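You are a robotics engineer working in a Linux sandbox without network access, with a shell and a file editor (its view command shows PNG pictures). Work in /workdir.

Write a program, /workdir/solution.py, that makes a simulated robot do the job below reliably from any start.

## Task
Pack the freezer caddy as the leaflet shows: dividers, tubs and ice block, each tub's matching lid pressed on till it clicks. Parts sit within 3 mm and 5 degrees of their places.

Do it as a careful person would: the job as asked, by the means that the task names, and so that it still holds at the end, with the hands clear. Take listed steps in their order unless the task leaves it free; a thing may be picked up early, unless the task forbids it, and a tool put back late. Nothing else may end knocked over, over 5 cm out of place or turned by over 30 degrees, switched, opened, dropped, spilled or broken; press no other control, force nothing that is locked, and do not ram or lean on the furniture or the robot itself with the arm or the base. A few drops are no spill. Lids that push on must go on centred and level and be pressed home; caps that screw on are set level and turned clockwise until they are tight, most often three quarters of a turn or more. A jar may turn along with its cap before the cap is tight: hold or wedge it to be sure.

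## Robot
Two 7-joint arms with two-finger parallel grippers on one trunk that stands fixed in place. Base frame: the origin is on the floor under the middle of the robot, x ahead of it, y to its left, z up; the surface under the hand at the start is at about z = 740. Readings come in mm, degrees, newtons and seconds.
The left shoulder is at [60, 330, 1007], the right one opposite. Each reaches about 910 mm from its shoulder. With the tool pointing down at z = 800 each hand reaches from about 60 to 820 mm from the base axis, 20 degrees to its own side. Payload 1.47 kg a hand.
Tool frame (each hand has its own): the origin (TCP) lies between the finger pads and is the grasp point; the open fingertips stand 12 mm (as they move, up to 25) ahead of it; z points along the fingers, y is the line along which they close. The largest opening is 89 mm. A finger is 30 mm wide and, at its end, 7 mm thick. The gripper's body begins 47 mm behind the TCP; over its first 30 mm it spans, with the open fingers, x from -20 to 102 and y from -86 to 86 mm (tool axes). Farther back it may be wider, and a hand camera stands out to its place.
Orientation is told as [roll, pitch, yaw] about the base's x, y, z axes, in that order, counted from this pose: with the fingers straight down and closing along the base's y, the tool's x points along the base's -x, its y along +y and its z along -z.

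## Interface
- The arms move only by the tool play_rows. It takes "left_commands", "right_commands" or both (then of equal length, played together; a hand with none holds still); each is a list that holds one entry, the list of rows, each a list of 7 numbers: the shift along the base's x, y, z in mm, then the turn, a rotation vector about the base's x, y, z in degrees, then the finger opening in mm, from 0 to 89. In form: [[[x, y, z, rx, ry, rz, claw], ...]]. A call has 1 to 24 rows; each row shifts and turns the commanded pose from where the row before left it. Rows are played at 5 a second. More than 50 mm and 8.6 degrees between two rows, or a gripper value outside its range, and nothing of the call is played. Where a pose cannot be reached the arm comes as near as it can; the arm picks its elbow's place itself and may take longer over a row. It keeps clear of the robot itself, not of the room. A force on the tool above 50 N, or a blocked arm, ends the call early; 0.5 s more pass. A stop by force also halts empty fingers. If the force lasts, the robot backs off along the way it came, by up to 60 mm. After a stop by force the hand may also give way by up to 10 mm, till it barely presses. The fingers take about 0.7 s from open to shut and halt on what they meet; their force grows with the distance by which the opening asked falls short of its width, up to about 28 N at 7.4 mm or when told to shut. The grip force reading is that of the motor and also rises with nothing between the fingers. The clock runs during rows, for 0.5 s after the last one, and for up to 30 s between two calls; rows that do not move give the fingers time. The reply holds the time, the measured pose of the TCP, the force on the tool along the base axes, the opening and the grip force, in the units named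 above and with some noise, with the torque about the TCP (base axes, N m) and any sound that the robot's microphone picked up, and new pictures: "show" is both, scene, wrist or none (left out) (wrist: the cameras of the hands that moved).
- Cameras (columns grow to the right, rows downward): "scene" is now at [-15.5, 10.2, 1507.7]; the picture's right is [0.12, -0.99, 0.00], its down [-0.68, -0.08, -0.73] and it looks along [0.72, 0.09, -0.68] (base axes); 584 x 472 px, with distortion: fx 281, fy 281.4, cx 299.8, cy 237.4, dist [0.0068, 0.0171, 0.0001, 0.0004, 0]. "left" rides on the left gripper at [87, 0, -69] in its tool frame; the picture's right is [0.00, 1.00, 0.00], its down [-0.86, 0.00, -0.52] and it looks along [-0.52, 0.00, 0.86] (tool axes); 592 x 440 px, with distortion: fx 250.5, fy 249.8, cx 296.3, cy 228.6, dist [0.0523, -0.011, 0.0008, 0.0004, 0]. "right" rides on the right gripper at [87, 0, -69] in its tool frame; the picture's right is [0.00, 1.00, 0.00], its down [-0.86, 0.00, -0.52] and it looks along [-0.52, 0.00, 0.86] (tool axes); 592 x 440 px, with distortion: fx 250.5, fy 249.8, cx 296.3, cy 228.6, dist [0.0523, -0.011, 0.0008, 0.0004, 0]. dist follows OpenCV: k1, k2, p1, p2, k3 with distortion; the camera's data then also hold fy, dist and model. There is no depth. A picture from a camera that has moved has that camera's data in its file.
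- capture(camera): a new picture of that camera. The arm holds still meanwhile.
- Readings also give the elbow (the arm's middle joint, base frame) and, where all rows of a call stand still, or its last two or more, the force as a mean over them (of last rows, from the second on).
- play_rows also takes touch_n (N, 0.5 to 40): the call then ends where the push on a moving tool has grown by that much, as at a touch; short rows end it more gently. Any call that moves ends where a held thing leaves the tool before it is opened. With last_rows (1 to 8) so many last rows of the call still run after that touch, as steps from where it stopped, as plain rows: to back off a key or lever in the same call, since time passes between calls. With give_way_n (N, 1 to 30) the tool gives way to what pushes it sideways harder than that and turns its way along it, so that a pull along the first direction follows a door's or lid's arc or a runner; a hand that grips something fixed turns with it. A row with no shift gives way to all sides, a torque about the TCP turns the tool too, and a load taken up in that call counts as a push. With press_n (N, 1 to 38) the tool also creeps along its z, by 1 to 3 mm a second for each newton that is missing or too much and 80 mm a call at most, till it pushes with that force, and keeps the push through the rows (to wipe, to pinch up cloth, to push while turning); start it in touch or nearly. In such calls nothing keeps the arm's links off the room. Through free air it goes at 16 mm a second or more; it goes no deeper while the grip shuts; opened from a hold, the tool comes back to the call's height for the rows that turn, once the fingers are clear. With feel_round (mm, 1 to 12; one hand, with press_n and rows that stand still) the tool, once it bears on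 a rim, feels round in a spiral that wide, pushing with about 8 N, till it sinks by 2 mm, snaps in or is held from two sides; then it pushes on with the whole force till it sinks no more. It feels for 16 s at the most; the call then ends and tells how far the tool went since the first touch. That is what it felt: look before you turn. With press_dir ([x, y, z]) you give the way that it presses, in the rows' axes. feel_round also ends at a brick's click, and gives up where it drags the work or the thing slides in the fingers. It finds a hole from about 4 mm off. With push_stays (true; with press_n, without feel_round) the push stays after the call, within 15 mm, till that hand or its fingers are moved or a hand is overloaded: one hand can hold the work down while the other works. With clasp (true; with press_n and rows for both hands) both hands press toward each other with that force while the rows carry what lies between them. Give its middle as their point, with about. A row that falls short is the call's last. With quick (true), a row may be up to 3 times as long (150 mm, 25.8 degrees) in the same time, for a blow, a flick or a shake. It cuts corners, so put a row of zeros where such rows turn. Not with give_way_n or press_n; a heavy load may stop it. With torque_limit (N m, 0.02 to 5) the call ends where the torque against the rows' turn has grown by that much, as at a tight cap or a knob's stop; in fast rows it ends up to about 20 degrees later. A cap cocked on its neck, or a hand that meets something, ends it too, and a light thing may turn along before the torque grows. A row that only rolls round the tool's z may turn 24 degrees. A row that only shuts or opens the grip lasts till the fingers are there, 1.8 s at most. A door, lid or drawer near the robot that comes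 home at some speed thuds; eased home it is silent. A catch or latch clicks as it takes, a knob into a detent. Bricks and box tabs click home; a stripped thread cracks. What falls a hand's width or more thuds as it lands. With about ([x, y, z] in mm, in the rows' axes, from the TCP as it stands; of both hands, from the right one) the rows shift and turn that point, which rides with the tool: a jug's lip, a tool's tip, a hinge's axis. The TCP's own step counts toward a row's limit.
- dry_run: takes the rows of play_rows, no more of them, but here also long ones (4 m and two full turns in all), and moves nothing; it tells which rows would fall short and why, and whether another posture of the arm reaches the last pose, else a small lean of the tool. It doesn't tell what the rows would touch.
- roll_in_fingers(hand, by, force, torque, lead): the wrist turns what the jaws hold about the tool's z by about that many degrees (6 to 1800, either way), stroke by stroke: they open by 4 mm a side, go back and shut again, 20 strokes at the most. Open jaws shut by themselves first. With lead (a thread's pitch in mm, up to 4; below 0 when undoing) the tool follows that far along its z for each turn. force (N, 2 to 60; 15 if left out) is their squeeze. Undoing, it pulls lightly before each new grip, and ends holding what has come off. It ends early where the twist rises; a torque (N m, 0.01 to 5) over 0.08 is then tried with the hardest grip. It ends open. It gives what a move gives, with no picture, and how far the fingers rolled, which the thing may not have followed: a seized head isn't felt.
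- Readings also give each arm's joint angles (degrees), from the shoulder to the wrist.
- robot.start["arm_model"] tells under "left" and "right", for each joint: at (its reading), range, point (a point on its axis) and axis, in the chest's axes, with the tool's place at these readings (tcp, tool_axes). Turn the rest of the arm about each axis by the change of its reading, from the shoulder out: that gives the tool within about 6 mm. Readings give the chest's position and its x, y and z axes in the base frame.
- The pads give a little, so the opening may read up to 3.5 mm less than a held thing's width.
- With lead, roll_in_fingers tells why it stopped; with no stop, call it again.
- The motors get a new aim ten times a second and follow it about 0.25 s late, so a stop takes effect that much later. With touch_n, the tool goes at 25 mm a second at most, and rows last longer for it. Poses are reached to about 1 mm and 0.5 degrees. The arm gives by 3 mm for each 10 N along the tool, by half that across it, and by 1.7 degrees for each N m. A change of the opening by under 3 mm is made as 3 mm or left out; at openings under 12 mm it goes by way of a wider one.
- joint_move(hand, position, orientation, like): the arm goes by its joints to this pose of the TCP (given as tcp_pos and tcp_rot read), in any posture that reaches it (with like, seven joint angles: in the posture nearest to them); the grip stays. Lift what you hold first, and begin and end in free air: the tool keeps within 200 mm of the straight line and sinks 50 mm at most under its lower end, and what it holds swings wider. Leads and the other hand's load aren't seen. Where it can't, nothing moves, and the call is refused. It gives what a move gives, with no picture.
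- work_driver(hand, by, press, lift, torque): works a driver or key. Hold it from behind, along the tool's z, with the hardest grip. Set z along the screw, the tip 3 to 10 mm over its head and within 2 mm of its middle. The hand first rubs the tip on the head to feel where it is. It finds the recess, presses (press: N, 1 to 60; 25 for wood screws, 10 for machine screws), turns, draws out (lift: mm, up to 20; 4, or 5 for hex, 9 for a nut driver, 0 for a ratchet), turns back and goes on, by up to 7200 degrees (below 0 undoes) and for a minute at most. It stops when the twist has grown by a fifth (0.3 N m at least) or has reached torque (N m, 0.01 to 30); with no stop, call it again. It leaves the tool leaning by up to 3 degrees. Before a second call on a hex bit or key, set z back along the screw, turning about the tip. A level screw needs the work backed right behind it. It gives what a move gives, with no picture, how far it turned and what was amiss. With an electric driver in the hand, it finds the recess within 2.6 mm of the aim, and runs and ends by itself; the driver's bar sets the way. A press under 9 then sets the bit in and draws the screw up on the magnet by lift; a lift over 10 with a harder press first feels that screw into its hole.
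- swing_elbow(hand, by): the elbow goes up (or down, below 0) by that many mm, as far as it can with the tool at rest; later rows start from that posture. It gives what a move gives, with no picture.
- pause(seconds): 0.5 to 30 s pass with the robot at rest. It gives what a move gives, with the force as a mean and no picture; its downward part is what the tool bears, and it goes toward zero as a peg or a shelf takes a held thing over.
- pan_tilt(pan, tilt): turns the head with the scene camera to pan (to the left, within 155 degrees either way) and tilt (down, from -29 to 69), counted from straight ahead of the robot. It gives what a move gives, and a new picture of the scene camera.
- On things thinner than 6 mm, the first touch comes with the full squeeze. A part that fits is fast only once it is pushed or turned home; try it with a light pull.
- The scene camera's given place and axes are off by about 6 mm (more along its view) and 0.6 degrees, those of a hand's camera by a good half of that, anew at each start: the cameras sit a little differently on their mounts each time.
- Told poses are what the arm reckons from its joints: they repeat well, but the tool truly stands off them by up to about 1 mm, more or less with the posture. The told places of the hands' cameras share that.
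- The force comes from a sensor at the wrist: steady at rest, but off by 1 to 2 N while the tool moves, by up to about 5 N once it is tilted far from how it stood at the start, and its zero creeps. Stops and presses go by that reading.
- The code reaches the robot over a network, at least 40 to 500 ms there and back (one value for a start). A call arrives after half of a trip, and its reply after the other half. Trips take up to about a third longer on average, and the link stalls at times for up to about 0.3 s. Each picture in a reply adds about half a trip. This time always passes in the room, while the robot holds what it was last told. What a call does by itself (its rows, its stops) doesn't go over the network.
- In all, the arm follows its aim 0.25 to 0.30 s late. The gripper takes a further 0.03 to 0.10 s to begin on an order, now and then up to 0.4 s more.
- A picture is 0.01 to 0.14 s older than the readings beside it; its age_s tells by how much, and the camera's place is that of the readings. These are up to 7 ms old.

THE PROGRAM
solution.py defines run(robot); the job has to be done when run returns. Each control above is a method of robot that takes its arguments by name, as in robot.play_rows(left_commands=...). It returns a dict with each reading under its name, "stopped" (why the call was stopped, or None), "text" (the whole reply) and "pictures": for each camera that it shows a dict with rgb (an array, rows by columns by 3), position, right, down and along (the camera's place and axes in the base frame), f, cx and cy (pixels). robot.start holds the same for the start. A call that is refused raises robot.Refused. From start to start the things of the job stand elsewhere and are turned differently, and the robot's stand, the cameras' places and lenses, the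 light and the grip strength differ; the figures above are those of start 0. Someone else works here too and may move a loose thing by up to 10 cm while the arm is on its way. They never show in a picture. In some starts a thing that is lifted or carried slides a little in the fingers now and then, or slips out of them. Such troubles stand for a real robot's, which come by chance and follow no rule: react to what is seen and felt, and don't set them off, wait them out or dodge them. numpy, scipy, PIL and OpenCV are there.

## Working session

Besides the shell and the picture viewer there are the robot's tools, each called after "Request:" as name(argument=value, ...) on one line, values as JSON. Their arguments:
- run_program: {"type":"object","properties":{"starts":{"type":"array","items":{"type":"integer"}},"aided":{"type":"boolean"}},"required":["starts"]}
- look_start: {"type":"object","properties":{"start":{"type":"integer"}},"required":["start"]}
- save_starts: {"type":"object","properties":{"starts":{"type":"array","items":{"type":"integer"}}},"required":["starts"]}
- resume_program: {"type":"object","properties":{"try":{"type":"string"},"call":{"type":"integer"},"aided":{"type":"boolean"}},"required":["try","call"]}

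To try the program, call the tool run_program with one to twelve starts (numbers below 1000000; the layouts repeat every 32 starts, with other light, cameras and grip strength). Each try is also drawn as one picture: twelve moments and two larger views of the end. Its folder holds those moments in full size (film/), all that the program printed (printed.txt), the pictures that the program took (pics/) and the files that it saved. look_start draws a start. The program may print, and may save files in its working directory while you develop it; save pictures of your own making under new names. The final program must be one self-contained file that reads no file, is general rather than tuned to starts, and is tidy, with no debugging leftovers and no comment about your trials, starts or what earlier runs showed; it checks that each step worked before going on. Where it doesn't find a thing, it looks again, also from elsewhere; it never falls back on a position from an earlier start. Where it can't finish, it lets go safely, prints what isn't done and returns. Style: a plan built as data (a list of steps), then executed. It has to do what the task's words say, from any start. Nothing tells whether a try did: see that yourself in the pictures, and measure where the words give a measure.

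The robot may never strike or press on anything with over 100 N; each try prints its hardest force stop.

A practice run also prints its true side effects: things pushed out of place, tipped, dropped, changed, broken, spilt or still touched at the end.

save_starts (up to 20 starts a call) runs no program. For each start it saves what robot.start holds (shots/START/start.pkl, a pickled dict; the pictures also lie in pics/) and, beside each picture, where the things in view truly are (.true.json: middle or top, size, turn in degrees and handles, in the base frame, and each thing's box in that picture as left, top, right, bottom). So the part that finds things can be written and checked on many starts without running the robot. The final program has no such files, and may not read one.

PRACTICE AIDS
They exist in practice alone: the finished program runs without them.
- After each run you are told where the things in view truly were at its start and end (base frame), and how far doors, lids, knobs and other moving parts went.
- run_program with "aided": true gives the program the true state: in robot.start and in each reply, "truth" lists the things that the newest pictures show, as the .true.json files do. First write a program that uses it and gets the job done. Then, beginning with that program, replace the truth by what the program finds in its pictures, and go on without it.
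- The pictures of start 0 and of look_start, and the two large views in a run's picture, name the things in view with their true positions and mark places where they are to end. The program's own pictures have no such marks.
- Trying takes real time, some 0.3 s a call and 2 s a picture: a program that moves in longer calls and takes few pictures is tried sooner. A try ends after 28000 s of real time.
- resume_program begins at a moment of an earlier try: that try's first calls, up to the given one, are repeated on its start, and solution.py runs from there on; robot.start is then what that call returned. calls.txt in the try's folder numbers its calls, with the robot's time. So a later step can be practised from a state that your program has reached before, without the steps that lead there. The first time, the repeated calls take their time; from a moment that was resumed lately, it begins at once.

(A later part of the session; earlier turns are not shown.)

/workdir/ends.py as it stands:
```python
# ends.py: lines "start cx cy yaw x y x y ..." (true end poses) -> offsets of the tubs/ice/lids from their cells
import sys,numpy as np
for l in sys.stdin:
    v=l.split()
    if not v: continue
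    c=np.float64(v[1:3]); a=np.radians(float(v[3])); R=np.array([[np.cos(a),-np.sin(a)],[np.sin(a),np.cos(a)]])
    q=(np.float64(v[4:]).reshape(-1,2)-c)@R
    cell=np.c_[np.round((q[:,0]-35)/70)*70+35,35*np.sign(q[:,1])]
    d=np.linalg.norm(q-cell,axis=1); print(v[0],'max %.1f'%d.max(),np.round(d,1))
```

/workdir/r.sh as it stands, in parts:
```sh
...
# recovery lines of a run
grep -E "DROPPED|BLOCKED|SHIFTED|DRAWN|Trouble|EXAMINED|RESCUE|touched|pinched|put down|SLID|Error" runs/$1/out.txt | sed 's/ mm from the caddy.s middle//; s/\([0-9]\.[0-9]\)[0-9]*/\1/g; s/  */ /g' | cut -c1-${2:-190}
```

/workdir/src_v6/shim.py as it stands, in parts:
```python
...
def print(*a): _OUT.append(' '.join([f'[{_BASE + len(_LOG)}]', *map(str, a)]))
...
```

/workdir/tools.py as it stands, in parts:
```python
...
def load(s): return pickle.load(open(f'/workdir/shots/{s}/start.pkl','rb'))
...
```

Request:
run_program(starts=[69,79,80,81,82,83,84,85,86,87,88,89])

```text
start 69: the program ran to its end; ended at 1159 s after 639 calls; force stops 0; side effects: none; picture: runs/031_start69/film.png
truly, at the start (base frame, mm): freezer caddy middle [585.0, 1.0, 758.0], turned -92.0 degrees; long divider middle [792.0, 1.0, 762.0], turned -94.0 degrees; short divider middle [725.0, 84.0, 762.0], turned -94.0 degrees; short divider middle [715.0, -72.0, 762.0], turned -94.0 degrees; short divider middle [751.0, -74.0, 762.0], turned -94.0 degrees; frozen tomato tub middle [663.0, 313.0, 772.0], turned -90.0 degrees; frozen tomato tub middle [571.0, 404.0, 772.0], turned -90.0 degrees; frozen tomato tub middle [778.0, 230.0, 772.0], turned 44.0 degrees; frozen broth tub middle [570.0, 313.0, 772.0], turned -90.0 degrees; frozen spinach tub middle [663.0, 222.0, 772.0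], turned -90.0 degrees; frozen spinach tub middle [762.0, 318.0, 772.0], turned -19.0 degrees; frozen broth tub middle [754.0, 394.0, 772.0], turned 4.0 degrees; ice block middle [567.0, 235.0, 776.0], turned 21.0 degrees; tub lid middle [555.0, -403.0, 750.0], turned -90.0 degrees; tub lid middle [648.0, -222.0, 750.0], turned -90.0 degrees; tub lid middle [738.0, -265.0, 750.0], turned 1.0 degrees
truly, at the end (base frame, mm): freezer caddy middle [555.0, 1.0, 758.0], turned -92.0 degrees; long divider middle [555.0, 1.0, 762.0], turned -92.0 degrees; short divider middle [557.0, 70.0, 762.0], turned -2.0 degrees; short divider middle [555.0, 1.0, 762.0], turned -2.0 degrees; short divider middle [552.0, -69.0, 762.0], turned 178.0 degrees; frozen tomato tub middle [592.0, 104.0, 772.0], turned -126.0 degrees; frozen tomato tub middle [591.0, 34.0, 772.0], turned 142.0 degrees; frozen tomato tub middle [589.0, -36.0, 772.0], turned -68.0 degrees; frozen broth tub middle [518.0, -33.0, 772.0], turned -92.0 degrees; frozen spinach tub middle [520.0, 35.0, 772.0], turned -105.0 degrees; frozen spinach tub middle [523.0, 105.0, 772.0], turned -61.0 degrees; frozen broth tub middle [586.0, -106.0, 772.0], turned -153.0 degrees; ice block middle [517.0, -104.0, 776.0], turned -2.0 degrees; tub lid middle [589.0, -36.0, 798.0], turned -79.0 degrees; tub lid middle [591.0, 34.0, 798.0], turned -118.0 degrees; tub lid middle [592.0, 104.0, 798.0], turned 36.0 degrees
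2 troubles; [639] The caddy is packed.

start 79: the program ran to its end; ended at 1114 s after 549 calls; force stops 0; side effects: none; picture: runs/031_start79/film.png
truly, at the start (base frame, mm): freezer caddy middle [563.0, -15.0, 758.0], turned -101.0 degrees; long divider middle [796.0, 0.0, 762.0], turned -90.0 degrees; short divider middle [724.0, 78.0, 762.0], turned -90.0 degrees; short divider middle [724.0, -78.0, 762.0], turned -90.0 degrees; short divider middle [760.0, -78.0, 762.0], turned -90.0 degrees; frozen tomato tub middle [660.0, 312.0, 772.0], turned -90.0 degrees; frozen tomato tub middle [550.0, 382.0, 772.0], turned 173.0 degrees; frozen tomato tub middle [747.0, 293.0, 772.0], turned -82.0 degrees; frozen broth tub middle [567.0, 312.0, 772.0], turned -90.0 degrees; frozen spinach tub middle [660.0, 221.0, 772.0], turned -90.0 degrees; frozen spinach tub middle [770.0, 382.0, 772.0], turned 28.0 degrees; frozen broth tub middle [660.0, 403.0, 772.0], turned -90.0 degrees; ice block middle [555.0, 231.0, 776.0], turned 108.0 degrees; tub lid middle [535.0, -415.0, 750.0], turned 66.0 degrees; tub lid middle [646.0, -251.0, 750.0], turned -95.0 degrees; tub lid middle [737.0, -297.0, 750.0], turned 134.0 degrees
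truly, at the end (base frame, mm): freezer caddy middle [563.0, -17.0, 758.0], turned -101.0 degrees; long divider middle [563.0, -17.0, 762.0], turned -101.0 degrees; short divider middle [576.0, 52.0, 762.0], turned -11.0 degrees; short divider middle [563.0, -17.0, 762.0], turned 169.0 degrees; short divider middle [550.0, -85.0, 762.0], turned 169.0 degrees; frozen tomato tub middle [619.0, 79.0, 772.0], turned -135.0 degrees; frozen tomato tub middle [592.0, -57.0, 772.0], turned 78.0 degrees; frozen tomato tub middle [603.0, 10.0, 772.0], turned 157.0 degrees; frozen broth tub middle [521.0, -44.0, 772.0], turned -106.0 degrees; frozen spinach tub middle [549.0, 92.0, 772.0], turned -130.0 degrees; frozen spinach tub middle [536.0, 24.0, 772.0], turned -23.0 degrees; frozen broth tub middle [578.0, -127.0, 772.0], turned 139.0 degrees; ice block middle [510.0, -114.0, 776.0], turned 79.0 degrees; tub lid middle [592.0, -57.0, 798.0], turned 89.0 degrees; tub lid middle [603.0, 10.0, 798.0], turned -121.0 degrees; tub lid middle [619.0, 79.0, 798.0], turned 159.0 degrees
0 troubles; [549] The caddy is packed.

start 80: the program ran to its end; ended at 835 s after 527 calls; force stops 0; side effects: none; picture: runs/031_start80/film.png
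truly, at the start (base frame, mm): freezer caddy middle [553.0, 2.0, 758.0], turned -87.0 degrees; long divider middle [794.0, -14.0, 762.0], turned -91.0 degrees; short divider middle [723.0, 66.0, 762.0], turned -91.0 degrees; short divider middle [720.0, -90.0, 762.0], turned -91.0 degrees; short divider middle [756.0, -91.0, 762.0], turned -91.0 degrees; frozen tomato tub middle [723.0, 305.0, 772.0], turned -79.0 degrees; frozen tomato tub middle [561.0, 396.0, 772.0], turned -91.0 degrees; frozen tomato tub middle [746.0, 212.0, 772.0], turned -91.0 degrees; frozen broth tub middle [626.0, 313.0, 772.0], turned -4.0 degrees; frozen spinach tub middle [653.0, 213.0, 772.0], turned -91.0 degrees; frozen spinach tub middle [747.0, 394.0, 772.0], turned -91.0 degrees; frozen broth tub middle [661.0, 385.0, 772.0], turned -168.0 degrees; ice block middle [572.0, 234.0, 776.0], turned -84.0 degrees; tub lid middle [539.0, -428.0, 750.0], turned -92.0 degrees; tub lid middle [640.0, -250.0, 750.0], turned -92.0 degrees; tub lid middle [748.0, -289.0, 750.0], turned -127.0 degrees
truly, at the end (base frame, mm): freezer caddy middle [554.0, 1.0, 758.0], turned -87.0 degrees; long divider middle [554.0, 1.0, 762.0], turned -87.0 degrees; short divider middle [554.0, 1.0, 762.0], turned 3.0 degrees; short divider middle [550.0, 70.0, 762.0], turned -177.0 degrees; short divider middle [558.0, -69.0, 762.0], turned -177.0 degrees; frozen tomato tub middle [591.0, -32.0, 772.0], turned 153.0 degrees; frozen broth tub middle [520.0, -36.0, 772.0], turned -40.0 degrees; frozen spinach tub middle [517.0, 34.0, 772.0], turned -112.0 degrees; frozen spinach tub middle [515.0, 103.0, 772.0], turned -133.0 degrees; frozen broth tub middle [595.0, -104.0, 772.0], turned 65.0 degrees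; ice block middle [526.0, -106.0, 776.0], turned -87.0 degrees; tub lid middle [591.0, -32.0, 798.0], turned -83.0 degrees; tub lid middle [586.0, 36.0, 798.0], turned -110.0 degrees; tub lid middle [583.0, 106.0, 798.0], turned -77.0 degrees; tub lid middle [520.0, -36.0, 798.0], turned 91.0 degrees; tub lid middle [517.0, 34.0, 798.0], turned -69.0 degrees
0 troubles; [527] The caddy is packed.

start 81: the program ran to its end; ended at 1068 s after 545 calls; force stops 0; side effects: none; picture: runs/031_start81/film.png
truly, at the start (base frame, mm): freezer caddy middle [522.0, 104.0, 758.0], turned -87.0 degrees; long divider middle [746.0, 100.0, 762.0], turned -90.0 degrees; short divider middle [674.0, 178.0, 762.0], turned -90.0 degrees; short divider middle [674.0, 22.0, 762.0], turned -90.0 degrees; short divider middle [710.0, 22.0, 762.0], turned -90.0 degrees; frozen tomato tub middle [605.0, 408.0, 772.0], turned -89.0 degrees; frozen tomato tub middle [506.0, 507.0, 772.0], turned -165.0 degrees; frozen tomato tub middle [708.0, 383.0, 772.0], turned -104.0 degrees; frozen broth tub middle [513.0, 418.0, 772.0], turned -165.0 degrees; frozen spinach tub middle [606.0, 317.0, 772.0], turned -89.0 degrees; frozen spinach tub middle [712.0, 500.0, 772.0], turned -108.0 degrees; frozen broth tub middle [603.0, 499.0, 772.0], turned -89.0 degrees; ice block middle [513.0, 316.0, 776.0], turned -89.0 degrees; tub lid middle [517.0, -263.0, 750.0], turned -11.0 degrees; tub lid middle [582.0, -157.0, 750.0], turned -80.0 degrees; tub lid middle [602.0, -248.0, 750.0], turned 4.0 degrees
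truly, at the end (base frame, mm): freezer caddy middle [524.0, 102.0, 758.0], turned -87.0 degrees; long divider middle [524.0, 102.0, 762.0], turned -87.0 degrees; short divider middle [524.0, 102.0, 762.0], turned 3.0 degrees; short divider middle [519.0, 172.0, 762.0], turned 3.0 degrees; short divider middle [527.0, 32.0, 762.0], turned 3.0 degrees; frozen tomato tub middle [561.0, 68.0, 772.0], turned 149.0 degrees; frozen tomato tub middle [557.0, 140.0, 772.0], turned 63.0 degrees; frozen tomato tub middle [552.0, 209.0, 772.0], turned -129.0 degrees; frozen broth tub middle [565.0, -1.0, 772.0], turned 74.0 degrees; frozen spinach tub middle [488.0, 135.0, 772.0], turned -120.0 degrees; frozen spinach tub middle [484.0, 205.0, 772.0], turned -160.0 degrees; frozen broth tub middle [491.0, 64.0, 772.0], turned -135.0 degrees; ice block middle [495.0, -5.0, 776.0], turned -87.0 degrees; tub lid middle [561.0, 68.0, 798.0], turned 32.0 degrees; tub lid middle [552.0, 209.0, 798.0], turned -67.0 degrees; tub lid middle [557.0, 140.0, 798.0], turned 47.0 degrees
1 troubles; [545] The caddy is packed.

start 82: the program ran to its end; ended at 849 s after 523 calls; force stops 0; side effects: none; picture: runs/031_start82/film.png
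truly, at the start (base frame, mm): freezer caddy middle [571.0, -9.0, 758.0], turned -101.0 degrees; long divider middle [782.0, -9.0, 762.0], turned -91.0 degrees; short divider middle [712.0, 71.0, 762.0], turned -91.0 degrees; short divider middle [708.0, -85.0, 762.0], turned -91.0 degrees; short divider middle [744.0, -86.0, 762.0], turned -91.0 degrees; frozen tomato tub middle [694.0, 299.0, 772.0], turned 106.0 degrees; frozen tomato tub middle [564.0, 398.0, 772.0], turned -88.0 degrees; frozen tomato tub middle [755.0, 221.0, 772.0], turned -88.0 degrees; frozen broth tub middle [543.0, 311.0, 772.0], turned 108.0 degrees; frozen spinach tub middle [662.0, 219.0, 772.0], turned -88.0 degrees; frozen spinach tub middle [750.0, 403.0, 772.0], turned -88.0 degrees; frozen broth tub middle [655.0, 380.0, 772.0], turned 30.0 degrees; ice block middle [569.0, 216.0, 776.0], turned -88.0 degrees; tub lid middle [529.0, -423.0, 750.0], turned -91.0 degrees; tub lid middle [625.0, -242.0, 750.0], turned -91.0 degrees; tub lid middle [723.0, -238.0, 750.0], turned 103.0 degrees
truly, at the end (base frame, mm): freezer caddy middle [572.0, -9.0, 758.0], turned -101.0 degrees; long divider middle [572.0, -9.0, 762.0], turned -101.0 degrees; short divider middle [586.0, 60.0, 762.0], turned -11.0 degrees; short divider middle [572.0, -9.0, 762.0], turned 169.0 degrees; short divider middle [559.0, -77.0, 762.0], turned 169.0 degrees; frozen tomato tub middle [615.0, 19.0, 772.0], turned -15.0 degrees; frozen tomato tub middle [600.0, -50.0, 772.0], turned 136.0 degrees; frozen tomato tub middle [626.0, 87.0, 772.0], turned -125.0 degrees; frozen broth tub middle [531.0, -36.0, 772.0], turned 66.0 degrees; frozen spinach tub middle [558.0, 102.0, 772.0], turned -130.0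 degrees; frozen spinach tub middle [545.0, 32.0, 772.0], turned -139.0 degrees; frozen broth tub middle [586.0, -119.0, 772.0], turned -101.0 degrees; ice block middle [519.0, -105.0, 776.0], turned -101.0 degrees; tub lid middle [615.0, 19.0, 798.0], turned -87.0 degrees; tub lid middle [626.0, 87.0, 798.0], turned -133.0 degrees; tub lid middle [600.0, -50.0, 798.0], turned 107.0 degrees
0 troubles; [523] The caddy is packed.

start 83: the program ran to its end; ended at 1232 s after 651 calls; force stops 0; side effects: none; picture: runs/031_start83/film.png
truly, at the start (base frame, mm): freezer caddy middle [523.0, 11.0, 758.0], turned 173.0 degrees; long divider middle [791.0, 4.0, 762.0], turned -92.0 degrees; short divider middle [721.0, 84.0, 762.0], turned -92.0 degrees; short divider middle [716.0, -72.0, 762.0], turned -92.0 degrees; short divider middle [752.0, -73.0, 762.0], turned -92.0 degrees; frozen tomato tub middle [696.0, 346.0, 772.0], turned -120.0 degrees; frozen tomato tub middle [567.0, 429.0, 772.0], turned -92.0 degrees; frozen tomato tub middle [746.0, 240.0, 772.0], turned -92.0 degrees; frozen broth tub middle [579.0, 349.0, 772.0], turned 70.0 degrees; frozen spinach tub middle [653.0, 243.0, 772.0], turned -92.0 degrees; frozen spinach tub middle [753.0, 422.0, 772.0], turned -92.0 degrees; frozen broth tub middle [678.0, 441.0, 772.0], turned -33.0 degrees; ice block middle [576.0, 256.0, 776.0], turned -55.0 degrees; tub lid middle [549.0, -408.0, 750.0], turned -91.0 degrees; tub lid middle [645.0, -228.0, 750.0], turned -91.0 degrees; tub lid middle [755.0, -230.0, 750.0], turned -62.0 degrees
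truly, at the end (base frame, mm): freezer caddy middle [530.0, 109.0, 758.0], turned 147.0 degrees; long divider middle [530.0, 109.0, 762.0], turned 148.0 degrees; short divider middle [531.0, 109.0, 762.0], turned -123.0 degrees; short divider middle [471.0, 147.0, 762.0], turned -122.0 degrees; short divider middle [589.0, 71.0, 762.0], turned -123.0 degrees; frozen tomato tub middle [519.0, 157.0, 772.0], turned -178.0 degrees; frozen tomato tub middle [461.0, 194.0, 772.0], turned -177.0 degrees; frozen tomato tub middle [579.0, 120.0, 772.0], turned -150.0 degrees; frozen broth tub middle [541.0, 61.0, 772.0], turned 82.0 degrees; frozen spinach tub middle [481.0, 98.0, 772.0], turned -70.0 degrees; frozen spinach tub middle [423.0, 135.0, 772.0], turned -85.0 degrees; frozen broth tub middle [637.0, 81.0, 772.0], turned -111.0 degrees; ice block middle [600.0, 23.0, 776.0], turned -33.0 degrees; tub lid middle [519.0, 157.0, 798.0], turned -68.0 degrees; tub lid middle [461.0, 194.0, 798.0], turned -152.0 degrees; tub lid middle [579.0, 120.0, 798.0], turned -140.0 degrees
1 troubles; [651] The caddy is packed.

start 84: the program ran to its end; ended at 1146 s after 649 calls; force stops 0; side effects: none; picture: runs/031_start84/film.png
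truly, at the start (base frame, mm): freezer caddy middle [612.0, 9.0, 758.0], turned -92.0 degrees; long divider middle [796.0, 0.0, 762.0], turned -90.0 degrees; short divider middle [724.0, 78.0, 762.0], turned -90.0 degrees; short divider middle [724.0, -78.0, 762.0], turned -90.0 degrees; short divider middle [760.0, -78.0, 762.0], turned -90.0 degrees; frozen tomato tub middle [657.0, 325.0, 772.0], turned -87.0 degrees; frozen tomato tub middle [559.0, 410.0, 772.0], turned -87.0 degrees; frozen tomato tub middle [750.0, 343.0, 772.0], turned 108.0 degrees; frozen broth tub middle [541.0, 328.0, 772.0], turned -9.0 degrees; frozen spinach tub middle [663.0, 234.0, 772.0], turned -87.0 degrees; frozen spinach tub middle [745.0, 421.0, 772.0], turned -87.0 degrees; frozen broth tub middle [652.0, 416.0, 772.0], turned -87.0 degrees; ice block middle [570.0, 228.0, 776.0], turned -87.0 degrees; tub lid middle [577.0, -436.0, 750.0], turned -74.0 degrees; tub lid middle [625.0, -300.0, 750.0], turned -114.0 degrees; tub lid middle [725.0, -318.0, 750.0], turned -83.0 degrees
truly, at the end (base frame, mm): freezer caddy middle [616.0, 9.0, 758.0], turned -92.0 degrees; long divider middle [616.0, 9.0, 762.0], turned -92.0 degrees; short divider middle [618.0, 79.0, 762.0], turned -2.0 degrees; short divider middle [617.0, 10.0, 762.0], turned 178.0 degrees; short divider middle [614.0, -60.0, 762.0], turned 178.0 degrees; frozen tomato tub middle [656.0, 114.0, 772.0], turned -125.0 degrees; frozen tomato tub middle [653.0, 42.0, 772.0], turned 137.0 degrees; frozen tomato tub middle [650.0, -27.0, 772.0], turned 11.0 degrees; frozen broth tub middle [580.0, -25.0, 772.0], turned -46.0 degrees; frozen spinach tub middle [586.0, 114.0, 772.0], turned -121.0 degrees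; frozen spinach tub middle [583.0, 46.0, 772.0], turned -134.0 degrees; frozen broth tub middle [647.0, -97.0, 772.0], turned -175.0 degrees; ice block middle [578.0, -93.0, 776.0], turned 88.0 degrees; tub lid middle [650.0, -27.0, 798.0], turned 54.0 degrees; tub lid middle [653.0, 42.0, 799.0], turned -72.0 degrees; tub lid middle [656.0, 114.0, 799.0], turned -44.0 degrees
2 troubles; [649] The caddy is packed.

start 85: the program ran to its end; ended at 981 s after 604 calls; force stops 0; side effects: none; picture: runs/031_start85/film.png
truly, at the start (base frame, mm): freezer caddy middle [530.0, 89.0, 758.0], turned 27.0 degrees; long divider middle [796.0, 100.0, 762.0], turned -90.0 degrees; short divider middle [724.0, 178.0, 762.0], turned -90.0 degrees; short divider middle [724.0, 22.0, 762.0], turned -90.0 degrees; short divider middle [760.0, 22.0, 762.0], turned -90.0 degrees; frozen tomato tub middle [654.0, 430.0, 772.0], turned -90.0 degrees; frozen tomato tub middle [564.0, 538.0, 772.0], turned -69.0 degrees; frozen tomato tub middle [761.0, 360.0, 772.0], turned -20.0 degrees; frozen broth tub middle [547.0, 420.0, 772.0], turned 37.0 degrees; frozen spinach tub middle [653.0, 339.0, 772.0], turned -90.0 degrees; frozen spinach tub middle [771.0, 471.0, 772.0], turned -42.0 degrees; frozen broth tub middle [682.0, 534.0, 772.0], turned 115.0 degrees; ice block middle [560.0, 340.0, 776.0], turned -90.0 degrees; tub lid middle [553.0, -335.0, 750.0], turned -88.0 degrees; tub lid middle [640.0, -151.0, 750.0], turned -88.0 degrees; tub lid middle [749.0, -203.0, 750.0], turned 62.0 degrees
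truly, at the end (base frame, mm): freezer caddy middle [532.0, 88.0, 758.0], turned 27.0 degrees; long divider middle [532.0, 88.0, 762.0], turned 27.0 degrees; short divider middle [594.0, 120.0, 762.0], turned -63.0 degrees; short divider middle [532.0, 88.0, 762.0], turned -63.0 degrees; short divider middle [470.0, 57.0, 762.0], turned -63.0 degrees; frozen tomato tub middle [642.0, 104.0, 772.0], turned 161.0 degrees; frozen tomato tub middle [579.0, 72.0, 772.0], turned -48.0 degrees; frozen tomato tub middle [516.0, 42.0, 772.0], turned -18.0 degrees; frozen broth tub middle [486.0, 102.0, 772.0], turned -4.0 degrees; frozen spinach tub middle [610.0, 166.0, 772.0], turned 169.0 degrees; frozen spinach tub middle [547.0, 134.0, 772.0], turned -146.0 degrees; frozen broth tub middle [453.0, 9.0, 772.0], turned 162.0 degrees; ice block middle [423.0, 73.0, 776.0], turned -153.0 degrees; tub lid middle [516.0, 42.0, 799.0], turned -142.0 degrees; tub lid middle [579.0, 72.0, 799.0], turned -121.0 degrees; tub lid middle [642.0, 104.0, 798.0], turned 94.0 degrees
2 troubles; [604] The caddy is packed.

start 86: the program ran to its end; ended at 1045 s after 574 calls; force stops 0; side effects: none; picture: runs/031_start86/film.png
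truly, at the start (base frame, mm): freezer caddy middle [546.0, 106.0, 758.0], turned -89.0 degrees; long divider middle [743.0, 114.0, 762.0], turned -89.0 degrees; short divider middle [670.0, 191.0, 762.0], turned -89.0 degrees; short divider middle [672.0, 35.0, 762.0], turned -89.0 degrees; short divider middle [708.0, 36.0, 762.0], turned -89.0 degrees; frozen tomato tub middle [696.0, 425.0, 772.0], turned 111.0 degrees; frozen tomato tub middle [514.0, 508.0, 772.0], turned -87.0 degrees; frozen tomato tub middle [724.0, 322.0, 772.0], turned -83.0 degrees; frozen broth tub middle [519.0, 417.0, 772.0], turned -87.0 degrees; frozen spinach tub middle [614.0, 384.0, 772.0], turned -153.0 degrees; frozen spinach tub middle [723.0, 516.0, 772.0], turned -58.0 degrees; frozen broth tub middle [607.0, 513.0, 772.0], turned -87.0 degrees; ice block middle [524.0, 327.0, 776.0], turned -87.0 degrees; tub lid middle [489.0, -305.0, 750.0], turned -95.0 degrees; tub lid middle [594.0, -196.0, 750.0], turned -173.0 degrees; tub lid middle [682.0, -232.0, 750.0], turned -95.0 degrees
truly, at the end (base frame, mm): freezer caddy middle [549.0, 104.0, 758.0], turned -88.0 degrees; long divider middle [549.0, 103.0, 762.0], turned -88.0 degrees; short divider middle [550.0, 33.0, 762.0], turned 2.0 degrees; short divider middle [547.0, 173.0, 762.0], turned 2.0 degrees; short divider middle [549.0, 103.0, 762.0], turned 2.0 degrees; frozen tomato tub middle [584.0, 69.0, 772.0], turned -7.0 degrees; frozen tomato tub middle [584.0, 139.0, 772.0], turned 139.0 degrees; frozen tomato tub middle [581.0, 209.0, 772.0], turned -116.0 degrees; frozen broth tub middle [586.0, -2.0, 772.0], turned 149.0 degrees; frozen spinach tub middle [514.0, 137.0, 772.0], turned 167.0 degrees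; frozen spinach tub middle [511.0, 208.0, 772.0], turned -112.0 degrees; frozen broth tub middle [515.0, 68.0, 772.0], turned -137.0 degrees; ice block middle [517.0, -2.0, 776.0], turned -90.0 degrees; tub lid middle [584.0, 69.0, 798.0], turned -84.0 degrees; tub lid middle [581.0, 209.0, 798.0], turned 179.0 degrees; tub lid middle [584.0, 139.0, 799.0], turned -54.0 degrees
1 troubles; [574] The caddy is packed.

start 87: the program ran to its end; ended at 924 s after 553 calls; force stops 0; side effects: none; picture: runs/031_start87/film.png
truly, at the start (base frame, mm): freezer caddy middle [535.0, -41.0, 758.0], turned 3.0 degrees; long divider middle [796.0, 0.0, 762.0], turned -90.0 degrees; short divider middle [724.0, 78.0, 762.0], turned -90.0 degrees; short divider middle [724.0, -78.0, 762.0], turned -90.0 degrees; short divider middle [760.0, -78.0, 762.0], turned -90.0 degrees; frozen tomato tub middle [660.0, 326.0, 772.0], turned -86.0 degrees; frozen tomato tub middle [537.0, 417.0, 772.0], turned -154.0 degrees; frozen tomato tub middle [759.0, 336.0, 772.0], turned -160.0 degrees; frozen broth tub middle [571.0, 308.0, 772.0], turned -88.0 degrees; frozen spinach tub middle [728.0, 228.0, 772.0], turned -81.0 degrees; frozen spinach tub middle [747.0, 423.0, 772.0], turned -86.0 degrees; frozen broth tub middle [655.0, 417.0, 772.0], turned -86.0 degrees; ice block middle [573.0, 229.0, 776.0], turned -86.0 degrees; tub lid middle [536.0, -433.0, 750.0], turned -92.0 degrees; tub lid middle [688.0, -257.0, 750.0], turned 27.0 degrees; tub lid middle [717.0, -389.0, 750.0], turned 7.0 degrees
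truly, at the end (base frame, mm): freezer caddy middle [537.0, -40.0, 758.0], turned 3.0 degrees; long divider middle [537.0, -40.0, 762.0], turned 3.0 degrees; short divider middle [607.0, -36.0, 762.0], turned -87.0 degrees; short divider middle [537.0, -40.0, 762.0], turned -87.0 degrees; short divider middle [467.0, -44.0, 762.0], turned -87.0 degrees; frozen tomato tub middle [574.0, -74.0, 772.0], turned -49.0 degrees; frozen tomato tub middle [504.0, -78.0, 772.0], turned -136.0 degrees; frozen tomato tub middle [643.0, -70.0, 772.0], turned -127.0 degrees; frozen broth tub middle [500.0, -8.0, 772.0], turned -98.0 degrees; frozen spinach tub middle [639.0, 0.0, 772.0], turned 162.0 degrees; frozen spinach tub middle [570.0, -5.0, 772.0], turned -138.0 degrees; frozen broth tub middle [434.0, -83.0, 772.0], turned -54.0 degrees; ice block middle [431.0, -12.0, 776.0], turned -86.0 degrees; tub lid middle [504.0, -78.0, 798.0], turned -159.0 degrees; tub lid middle [574.0, -74.0, 798.0], turned -14.0 degrees; tub lid middle [643.0, -70.0, 798.0], turned 35.0 degrees
1 troubles; [553] The caddy is packed.

start 88: the program ran to its end; ended at 1149 s after 667 calls; force stops 0; side effects: none; picture: runs/031_start88/film.png
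truly, at the start (base frame, mm): freezer caddy middle [480.0, 39.0, 758.0], turned 0.0 degrees; long divider middle [730.0, 112.0, 762.0], turned -89.0 degrees; short divider middle [656.0, 188.0, 762.0], turned -89.0 degrees; short divider middle [660.0, 32.0, 762.0], turned -89.0 degrees; short divider middle [696.0, 33.0, 762.0], turned -89.0 degrees; frozen tomato tub middle [617.0, 364.0, 772.0], turned 81.0 degrees; frozen tomato tub middle [525.0, 502.0, 772.0], turned 129.0 degrees; frozen tomato tub middle [722.0, 329.0, 772.0], turned 115.0 degrees; frozen broth tub middle [528.0, 425.0, 772.0], turned -89.0 degrees; frozen spinach tub middle [701.0, 440.0, 772.0], turned -127.0 degrees; frozen spinach tub middle [712.0, 519.0, 772.0], turned -89.0 degrees; frozen broth tub middle [619.0, 518.0, 772.0], turned -89.0 degrees; ice block middle [530.0, 334.0, 776.0], turned -89.0 degrees; tub lid middle [599.0, -139.0, 750.0], turned -39.0 degrees; tub lid middle [709.0, -153.0, 750.0], turned -80.0 degrees; tub lid middle [693.0, -276.0, 750.0], turned 85.0 degrees
truly, at the end (base frame, mm): freezer caddy middle [482.0, 41.0, 758.0], turned -1.0 degrees; long divider middle [482.0, 41.0, 762.0], turned -1.0 degrees; short divider middle [482.0, 41.0, 762.0], turned -91.0 degrees; short divider middle [412.0, 42.0, 762.0], turned -91.0 degrees; short divider middle [552.0, 40.0, 762.0], turned -91.0 degrees; frozen tomato tub middle [518.0, 75.0, 772.0], turned 51.0 degrees; frozen tomato tub middle [447.0, 77.0, 772.0], turned 68.0 degrees; frozen tomato tub middle [377.0, 76.0, 772.0], turned 75.0 degrees; frozen broth tub middle [517.0, 5.0, 772.0], turned -147.0 degrees; frozen spinach tub middle [447.0, 7.0, 772.0], turned 174.0 degrees; frozen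 spinach tub middle [377.0, 6.0, 772.0], turned -55.0 degrees; frozen broth tub middle [587.0, 74.0, 772.0], turned -144.0 degrees; ice block middle [588.0, 5.0, 776.0], turned -91.0 degrees; tub lid middle [447.0, 77.0, 798.0], turned -75.0 degrees; tub lid middle [518.0, 75.0, 798.0], turned -70.0 degrees; tub lid middle [377.0, 76.0, 798.0], turned 124.0 degrees
2 troubles; [667] The caddy is packed.

start 89: the program ran to its end; ended at 1034 s after 548 calls; force stops 0; side effects: none; picture: runs/031_start89/film.png
truly, at the start (base frame, mm): freezer caddy middle [541.0, -57.0, 758.0], turned -93.0 degrees; long divider middle [737.0, -55.0, 762.0], turned -91.0 degrees; short divider middle [667.0, 24.0, 762.0], turned -91.0 degrees; short divider middle [664.0, -131.0, 762.0], turned -91.0 degrees; short divider middle [700.0, -132.0, 762.0], turned -91.0 degrees; frozen tomato tub middle [607.0, 256.0, 772.0], turned -91.0 degrees; frozen tomato tub middle [515.0, 348.0, 772.0], turned -91.0 degrees; frozen tomato tub middle [691.0, 230.0, 772.0], turned 101.0 degrees; frozen broth tub middle [514.0, 257.0, 772.0], turned -91.0 degrees; frozen spinach tub middle [605.0, 165.0, 772.0], turned -91.0 degrees; frozen spinach tub middle [701.0, 345.0, 772.0], turned -91.0 degrees; frozen broth tub middle [602.0, 363.0, 772.0], turned 10.0 degrees; ice block middle [512.0, 166.0, 776.0], turned -91.0 degrees; tub lid middle [492.0, -488.0, 750.0], turned -3.0 degrees; tub lid middle [721.0, -302.0, 750.0], turned 154.0 degrees; tub lid middle [679.0, -447.0, 750.0], turned 168.0 degrees
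truly, at the end (base frame, mm): freezer caddy middle [545.0, -56.0, 758.0], turned -93.0 degrees; long divider middle [545.0, -56.0, 762.0], turned -93.0 degrees; short divider middle [549.0, 14.0, 762.0], turned -3.0 degrees; short divider middle [541.0, -126.0, 762.0], turned 177.0 degrees; short divider middle [545.0, -56.0, 762.0], turned 177.0 degrees; frozen tomato tub middle [583.0, -23.0, 772.0], turned 157.0 degrees; frozen tomato tub middle [579.0, -92.0, 772.0], turned 151.0 degrees; frozen tomato tub middle [586.0, 47.0, 772.0], turned 73.0 degrees; frozen broth tub middle [508.0, -89.0, 772.0], turned -123.0 degrees; frozen spinach tub middle [512.0, -18.0, 772.0], turned -115.0 degrees; frozen spinach tub middle [518.0, 51.0, 772.0], turned -134.0 degrees; frozen broth tub middle [575.0, -162.0, 772.0], turned -87.0 degrees; ice block middle [506.0, -159.0, 776.0], turned -93.0 degrees; tub lid middle [583.0, -23.0, 798.0], turned 48.0 degrees; tub lid middle [579.0, -92.0, 798.0], turned 175.0 degrees; tub lid middle [586.0, 47.0, 798.0], turned -141.0 degrees
0 troubles; [548] The caddy is packed.
```

```bash
cd /workdir && python3 ends.py <<'E'
69 555 1 -92 592 104 591 34 589 -36 518 -33 520 35 523 105 586 -106 517 -104
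79 563 -17 -101 619 79 592 -57 603 10 521 -44 549 92 536 24 578 -127 510 -114
80 554 1 -87 591 -32 520 -36 517 34 515 103 595 -104 526 -106 586 36 583 106
81 524 102 -87 561 68 557 140 552 209 565 -1 488 135 484 205 491 64 495 -5
82 572 -9 -101 615 19 600 -50 626 87 531 -36 558 102 545 32 586 -119 519 -105
83 530 109 147.5 519 157 461 194 579 120 541 61 481 98 423 135 637 81 600 23
84 616 9 -92 656 114 653 42 650 -27 580 -25 586 114 583 46 647 -97 578 -93
85 532 88 27 642 104 579 72 516 42 486 102 610 166 547 134 453 9 423 73
86 549 104 -88 584 69 584 139 581 209 586 -2 514 137 511 208 515 68 517 -2
87 537 -40 3 574 -74 504 -78 643 -70 500 -8 639 0 570 -5 434 -83 431 -12
88 482 41 -1 518 75 447 77 377 76 517 5 447 7 377 6 587 74 588 5
89 545 -56 -93 583 -23 579 -92 586 47 508 -89 512 -18 518 51 575 -162 506 -159
E
grep -H "Trouble\|second look\|SHIFTED\|DRAWN" runs/031*/out.txt | sed 's/runs.031_//; s/.out.txt//; s/ mm from the caddy.s middle//; s/array//g' | cut -c1-190
```

```text
69 max 2.5 [1.8 0.8 0.8 0.8 2.5 2.3 0.9 1.4]
79 max 1.7 [1.7 1.7 1.2 1.2 0.8 0.7 0.7 1.5]
80 max 2.1 [0.2 0.9 0.2 1.8 2.1 1.5 2.1 1.7]
81 max 1.5 [0.9 1.2 1.5 0.6 0.8 0.4 1.2 0.6]
82 max 2.0 [2.  0.3 0.6 0.7 1.3 0.7 0.4 1.4]
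83 max 1.2 [0.4 1.2 0.7 0.4 0.7 1.  1.2 0.3]
84 max 1.9 [1.9 1.1 0.3 0.3 1.8 1.1 0.4 1.8]
85 max 1.7 [0.7 0.7 1.3 1.7 0.9 1.1 1.3 1.5]
86 max 2.8 [1.7 1.7 1.3 2.8 1.4 0.7 0.3 0.7]
87 max 2.6 [0.9 1.2 0.9 1.1 1.1 1.8 2.6 1.6]
88 max 1.9 [0.6 0.7 1.9 0.7 0.7 1.9 0.6 1.8]
89 max 2.5 [1.2 1.2 0.6 0.2 1.2 2.5 0.9 1.4]
start69:[127] Trouble with the short divider at 0, 0: the right arm was stopped in row 6 (right hand): the held thing left the tool; the commanded pose is now the measured one
start69:[161]    SHIFTED caddy [-32.   0.   0.] [-32.   -0.2   0.2] [ 0.7 -0.7  0.5]
start69:[435] Trouble with the spinach tub at -105, -35: the spinach tub is not where it was
start81:[354] Trouble with the spinach tub at -35, -35: the spinach tub is not where it was
start83:[301]    second look [(([ 0.86,  1.28, -0.26]), 0.11), (([ 0.96,  1.06, -0.26]), 0.08), (([-5.96, 98.46,  0.28]), 0.76)]
start83:[305]    second look [(([-0.09, -0.07, -0.19]), 0.65), (([-0.16, -0.12,  0.03]), 0.69), (([-0.17, -0.12, -0.02]), 0.68)]
start83:[325] Trouble with the yellow lid at 105, 35: the yellow lid is not where it was
start83:[425]    second look [(([ 0.5 , -0.07, -1.27]), 0.62), (([ 0.46, -0.22, -1.15]), 0.76), (([ 0.45, -0.23, -1.19]), 0.77)]
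start83:[444]    second look [(([ 0.04,  0.29, -0.66]), 0.64), (([ 0.01,  0.25, -0.55]), 0.76), (([ 0.01,  0.26, -0.55]), 0.76)]
start83:[463]    second look [(([-0.28,  0.05, -0.8 ]), 0.65), (([-0.4 ,  0.  , -0.49]), 0.77), (([-0.41, -0.01, -0.54]), 0.77)]
start83:[488]    second look [(([ 0.03, -0.05, -0.84]), 0.68), (([-0.06, -0.08, -0.8 ]), 0.78), (([-0.06, -0.09, -0.8 ]), 0.77)]
start83:[496]    second look [(([ 0.05, -0.16, -0.81]), 0.69), (([ 0.07, -0.23, -0.79]), 0.79), (([ 0.07, -0.24, -0.79]), 0.79)]
start83:[525]    second look [(([2.26, 2.34, 0.32]), 0.62), (([2.2 , 2.08, 0.36]), 0.71), (([2.22, 2.13, 0.43]), 0.72)]
start83:[592]    second look [(([2.33, 3.08, 1.16]), 0.57), (([2.26, 2.66, 1.24]), 0.73), (([2.18, 2.7 , 1.54]), 0.71)]
start83:[598]    second look [(([-0.5 ,  1.11,  0.65]), 0.55), (([-0.42,  0.85,  0.88]), 0.66), (([-0.46,  0.86,  0.93]), 0.66)]
start84:[198] Trouble with the tomato tub at -35, 35: the left arm was stopped in row 5 (left hand): the held thing left the tool; the commanded pose is now the measured one
start84:[523] Trouble with the ice block at 105, -35: the left arm was stopped in row 8 (left hand): the held thing left the tool; the commanded pose is now the measured one
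start85:[191] Trouble with the tomato tub at -35, 35: the left arm was stopped in row 5 (left hand): the held thing left the tool; the commanded pose is now the measured one
start85:[404] Trouble with the broth tub at 35, -35: the broth tub is not where it was
start86:[200] Trouble with the tomato tub at 35, 35: the tomato tub is not where it was
start87:[462] Trouble with the yellow lid at 35, -35: the right arm was stopped in row 10 (right hand): the held thing left the tool; the commanded pose is now the measured one
start88:[149] Trouble with the short divider at 0, 0: the short divider does not go into its place
start88:[258] Trouble with the tomato tub at -35, 35: the left arm was stopped in row 9 (left hand): the held thing left the tool; the commanded pose is now the measured one
```

```bash
cd /workdir && grep -n "survey\|caddy \[\|STEP\|Trouble\|lowered" runs/031_start83/out.txt | head -24 | cut -c1-140
```

```text
1:[0] STEP 0 the long divider at 0, 0 mm from the caddy's middle
4:[65] survey [520.82  10.39 740.  ] -7.003742634023865 19 2 []
10:[75]    caddy [ 3.14  1.05 -0.92 -0.21] 0.83 248 [0.23 0.08 0.06]
12:[78]    lowered [ 0.32 -0.06 -0.15] [ 0.   -0.    0.07] [0.2 0.1 1.2]
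16:[90]    caddy [-0.06 -0.01 -0.84  0.08] 0.74 214 [0.43 0.08 0.06]
18:[90] STEP 1 the short divider at -70, 0 mm from the caddy's middle
24:[100]    caddy [ 0.76 -0.38 -0.66 -0.02] 0.85 384 [0.1  0.07 0.04]
26:[103]    lowered [0.56 0.34 0.3 ] [ 0.1  -0.01 -0.15] [0.2 0.3 0.7]
30:[114]    caddy [ 0.19  0.39 -0.28  0.01] 0.81 278 [0.13 0.11 0.05]
32:[114] STEP 2 the short divider at 0, 0 mm from the caddy's middle
38:[125]    caddy [-2.8  -0.39 -1.87 -0.09] 0.8 386 [0.08 0.06 0.04]
40:[128]    lowered [ 0.08 -0.34  0.4 ] [-0.09  0.11 -0.17] [ 0.  -0.2  1. ]
44:[140]    caddy [ 0.24 -0.48 -1.6   0.07] 0.75 357 [0.08 0.07 0.04]
46:[140] STEP 3 the short divider at 70, 0 mm from the caddy's middle
52:[151]    caddy [ 2.37 -0.53 -0.15  0.02] 0.9 453 [0.09 0.07 0.04]
54:[154]    lowered [ 0.36  0.06 -0.03] [-0.13 -0.27  0.22] [0.2 0.1 0.5]
58:[166]    caddy [ 0.56  0.37 -0.31  0.01] 0.87 465 [0.07 0.07 0.04]
60:[166] STEP 4 the tomato tub at -105, 35 mm from the caddy's middle
66:[177]    caddy [-2.43 -0.62 -2.18 -0.09] 0.79 162 [0.08 0.14 0.08]
68:[180]    lowered [ 0.04 -0.62 -0.  ] [ 0.07 -0.07 -0.17] [ 0.3 -0.1 -0.2]
69:[184]    caddy [-0.19  0.26 -2.16 -0.05] 0.83 191 [0.08 0.12 0.07]
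71:[184] STEP 5 the tomato tub at -35, 35 mm from the caddy's middle
77:[194]    caddy [-0.44 -0.18 -1.91  0.08] 0.77 199 [0.08 0.08 0.07]
79:[197]    lowered [0.37 0.47 0.  ] [-0.14 -0.03  0.02] [0.3 0.  0.4]
```

View /workdir/runs/031_start83/film.png

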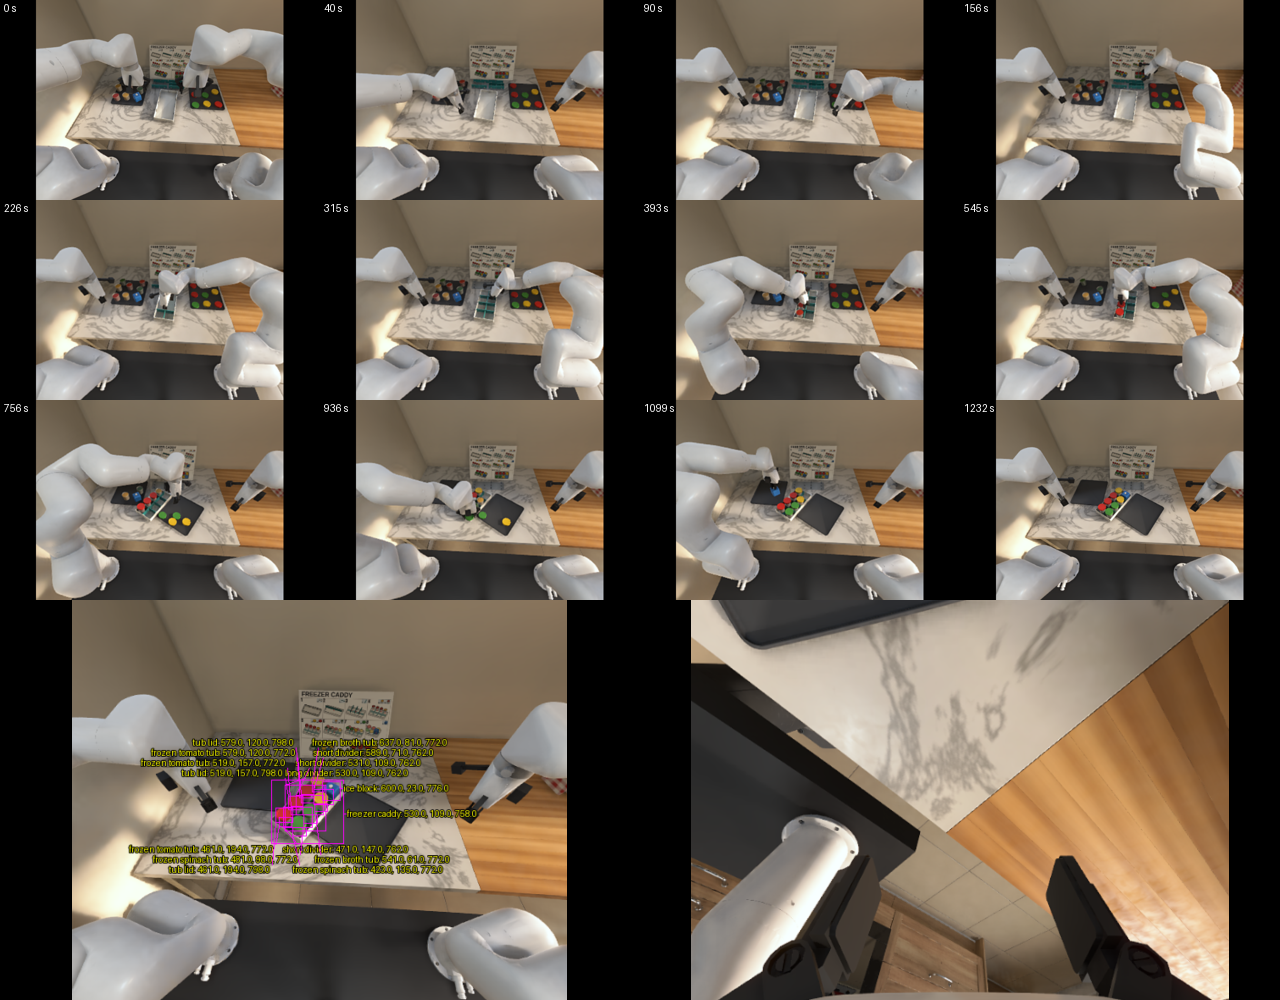

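```bash
cd /workdir && awk -F'[][]' '$2>=268 && $2<=345' runs/031_start83/out.txt | cut -c1-170; cat runs/031_start83/printed.txt | head; python3 - <<'E'
import pickle,numpy as np
np.set_printoptions(precision=0,suppress=True,linewidth=200)
L=pickle.load(open('/workdir/runs/031_start83/log.pkl','rb'))
for i in range(282,303):
    n,k,e=L[i]; print(i+1,n,[a for a in k if 'comm' in a or a in('camera',)],round(e['time']),np.array(e['right_tcp_pos']),np.array(e['right_tcp_rot']),np.array(e['right_ft_force']),round(e['right_finger_gap']),np.array(e['right_elbow']),e['stopped'],[l for l in e['text'].splitlines() if l.startswith('heard')])
E
```

```text
[268]    gripped 59.6 28.0 [0.  0.2 0.3] [0.16 0.48 0.24]
[272]    in hand [-0.59  0.68 -0.64  0.    0.    0.07] 0.7 39 slid [ 0.13  0.74 -1.04  0.    1.37  0.08] 0.78 [0.88 2.16]
[272]    caddy [-0.59  0.28 -0.67  0.02] 0.8 250 [0.1  0.07 0.06]
[272]    tub [-0.    0.03 -1.33] 1.0 62
[274]    in hand [ 0.39 -0.28  0.09  0.    0.   -0.03] 0.93 50 slid [ 0.27 -0.28 -0.09  0.   -0.65 -0.03] 0.93 [0.78 2.2 ]
[275]    lowered [0.67 0.63 1.2 ] [-0.34  0.11  0.15] [0.1 0.2 0.4]
[280]    tips True [ 0.64 -0.5   1.29] [0. 0. 0.] 177.95319396044007
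[287]    pressed 7 [ 0.5  0.5 -1.9] [-0.5 -0.9 22.2]
[288]    height 0.2
[289] STEP 10 the red lid at 35, 35 mm from the caddy's middle
[289]    take right cost 6.6 at [ 755.93 -229.87  744.  ] tilt [0. 0. 0.] -90.00000000000001
[291]    spot [ 0.04 -0.21 -0.19  0.  ] 1.0 69
[294]    spot [0.91 0.3  0.21 0.  ] 0.94 61
[295]    gripped 62.9 28.2 [0.9 0.6 1.6] [-0.01  0.39  0.62]
[299]    in hand [-4.6   0.54 -0.56  0.    0.    0.01] 0.67 32 slid [-2.49 -0.03 -3.81  0.   -1.48 -0.22] 0.73 [0.61 0.82]
[299]    SLID
[299]    caddy [ 0.86  1.28 -0.26  0.38] 0.11 31 [0.27 0.11 0.08]
[301]    second look [(array([ 0.86,  1.28, -0.26]), 0.11), (array([ 0.96,  1.06, -0.26]), 0.08), (array([-5.96, 98.46,  0.28]), 0.76)]
[303]    in hand [-1.12 -0.81  0.49  0.    0.    0.06] 0.53 25 slid [-2.51 -1.07  2.41  0.    1.9   0.22] 0.64 [0.83 1.04]
[303]    SLID
[303]    caddy [-0.09 -0.07 -0.19 -0.12] 0.65 206 [0.07 0.06 0.05]
[305]    second look [(array([-0.09, -0.07, -0.19]), 0.65), (array([-0.16, -0.12,  0.03]), 0.69), (array([-0.17, -0.12, -0.02]), 0.68)]
[305]    tub [-0.5   0.7  -1.11] 0.86 55
[307]    in hand [-0.73 -0.23  0.96  0.    0.    0.02] 0.51 24 slid [ 2.12  0.44 -2.96  0.   -7.41 -0.13] 0.73 [0.85 1.43]
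[307]    SLID
[308]    lowered [0.72 0.22 2.88] [-0.12  0.28 -0.21] [0.3 0.4 0.4]
[313]    tips True [0.37 0.36 1.49] [0. 0. 0.] -172.7035121151644
[321]    pressed 8 [ 0.4  0.4 -1.9] [-1.4  0.2 20.3]
[322]    height 0.1
[323] STEP 11 the yellow lid at 105, 35 mm from the caddy's middle
[323]    take right cost 0.7 at [ 551.   -317.71  744.  ] tilt [0. 5. 0.] 180.0
[325]    spot [0. 0. 0. 0.] 0.0 0
[325] Trouble with the yellow lid at 105, 35 mm from the caddy's middle: the yellow lid is not where it was
[343]    tray [656.   337.84 740.  ] 176.0 46
[343]    tray [ 464.   -102.16  740.  ] 146.0 43
[343]    sighting yellow lid [374. -36. 754.] 0.78
[343]    sighting yellow lid [ 378. -136.  754.] 0.76
[343]    sighting yellow lid [430. -84. 824.] 0.52
1 troubles; [651] The caddy is packed.
283 play_rows ['right_commands'] 545 [496.  50. 829.] [  0.   0. 178.] [-2. -2. 10.] 0 [ 240. -247. 1229.] None []
284 play_rows ['right_commands'] 546 [496.  50. 829.] [ -0.   0. 178.] [-3. -2. 15.] 0 [ 240. -247. 1229.] None []
285 play_rows ['right_commands'] 547 [496.  50. 829.] [ -0.   0. 178.] [-1. -1. 17.] 0 [ 240. -248. 1230.] None []
286 play_rows ['right_commands'] 548 [496.  50. 829.] [ -1.   0. 178.] [-1. -0. 19.] 0 [ 240. -249. 1230.] None []
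287 play_rows ['right_commands'] 549 [496.  49. 828.] [ -0.   0. 178.] [-0. -1. 22.] 0 [ 240. -248. 1229.] None ['heard: snap']
288 play_rows ['right_commands'] 551 [495.  50. 829.] [  0.   0. 178.] [1. 0. 2.] 0 [ 239. -247. 1230.] None []
289 play_rows ['right_commands'] 553 [494.  49. 843.] [  0.   0. 178.] [-0.  0. -0.] 0 [ 234. -249. 1235.] None []
290 play_rows ['right_commands'] 558 [ 756. -281.  843.] [  0.   0. -90.] [ 0.  0. -0.] 89 [ 336. -358. 1115.] None []Traceback (most recent call last):
  File "<stdin>", line 5, in <module>
KeyError: 'time'
```

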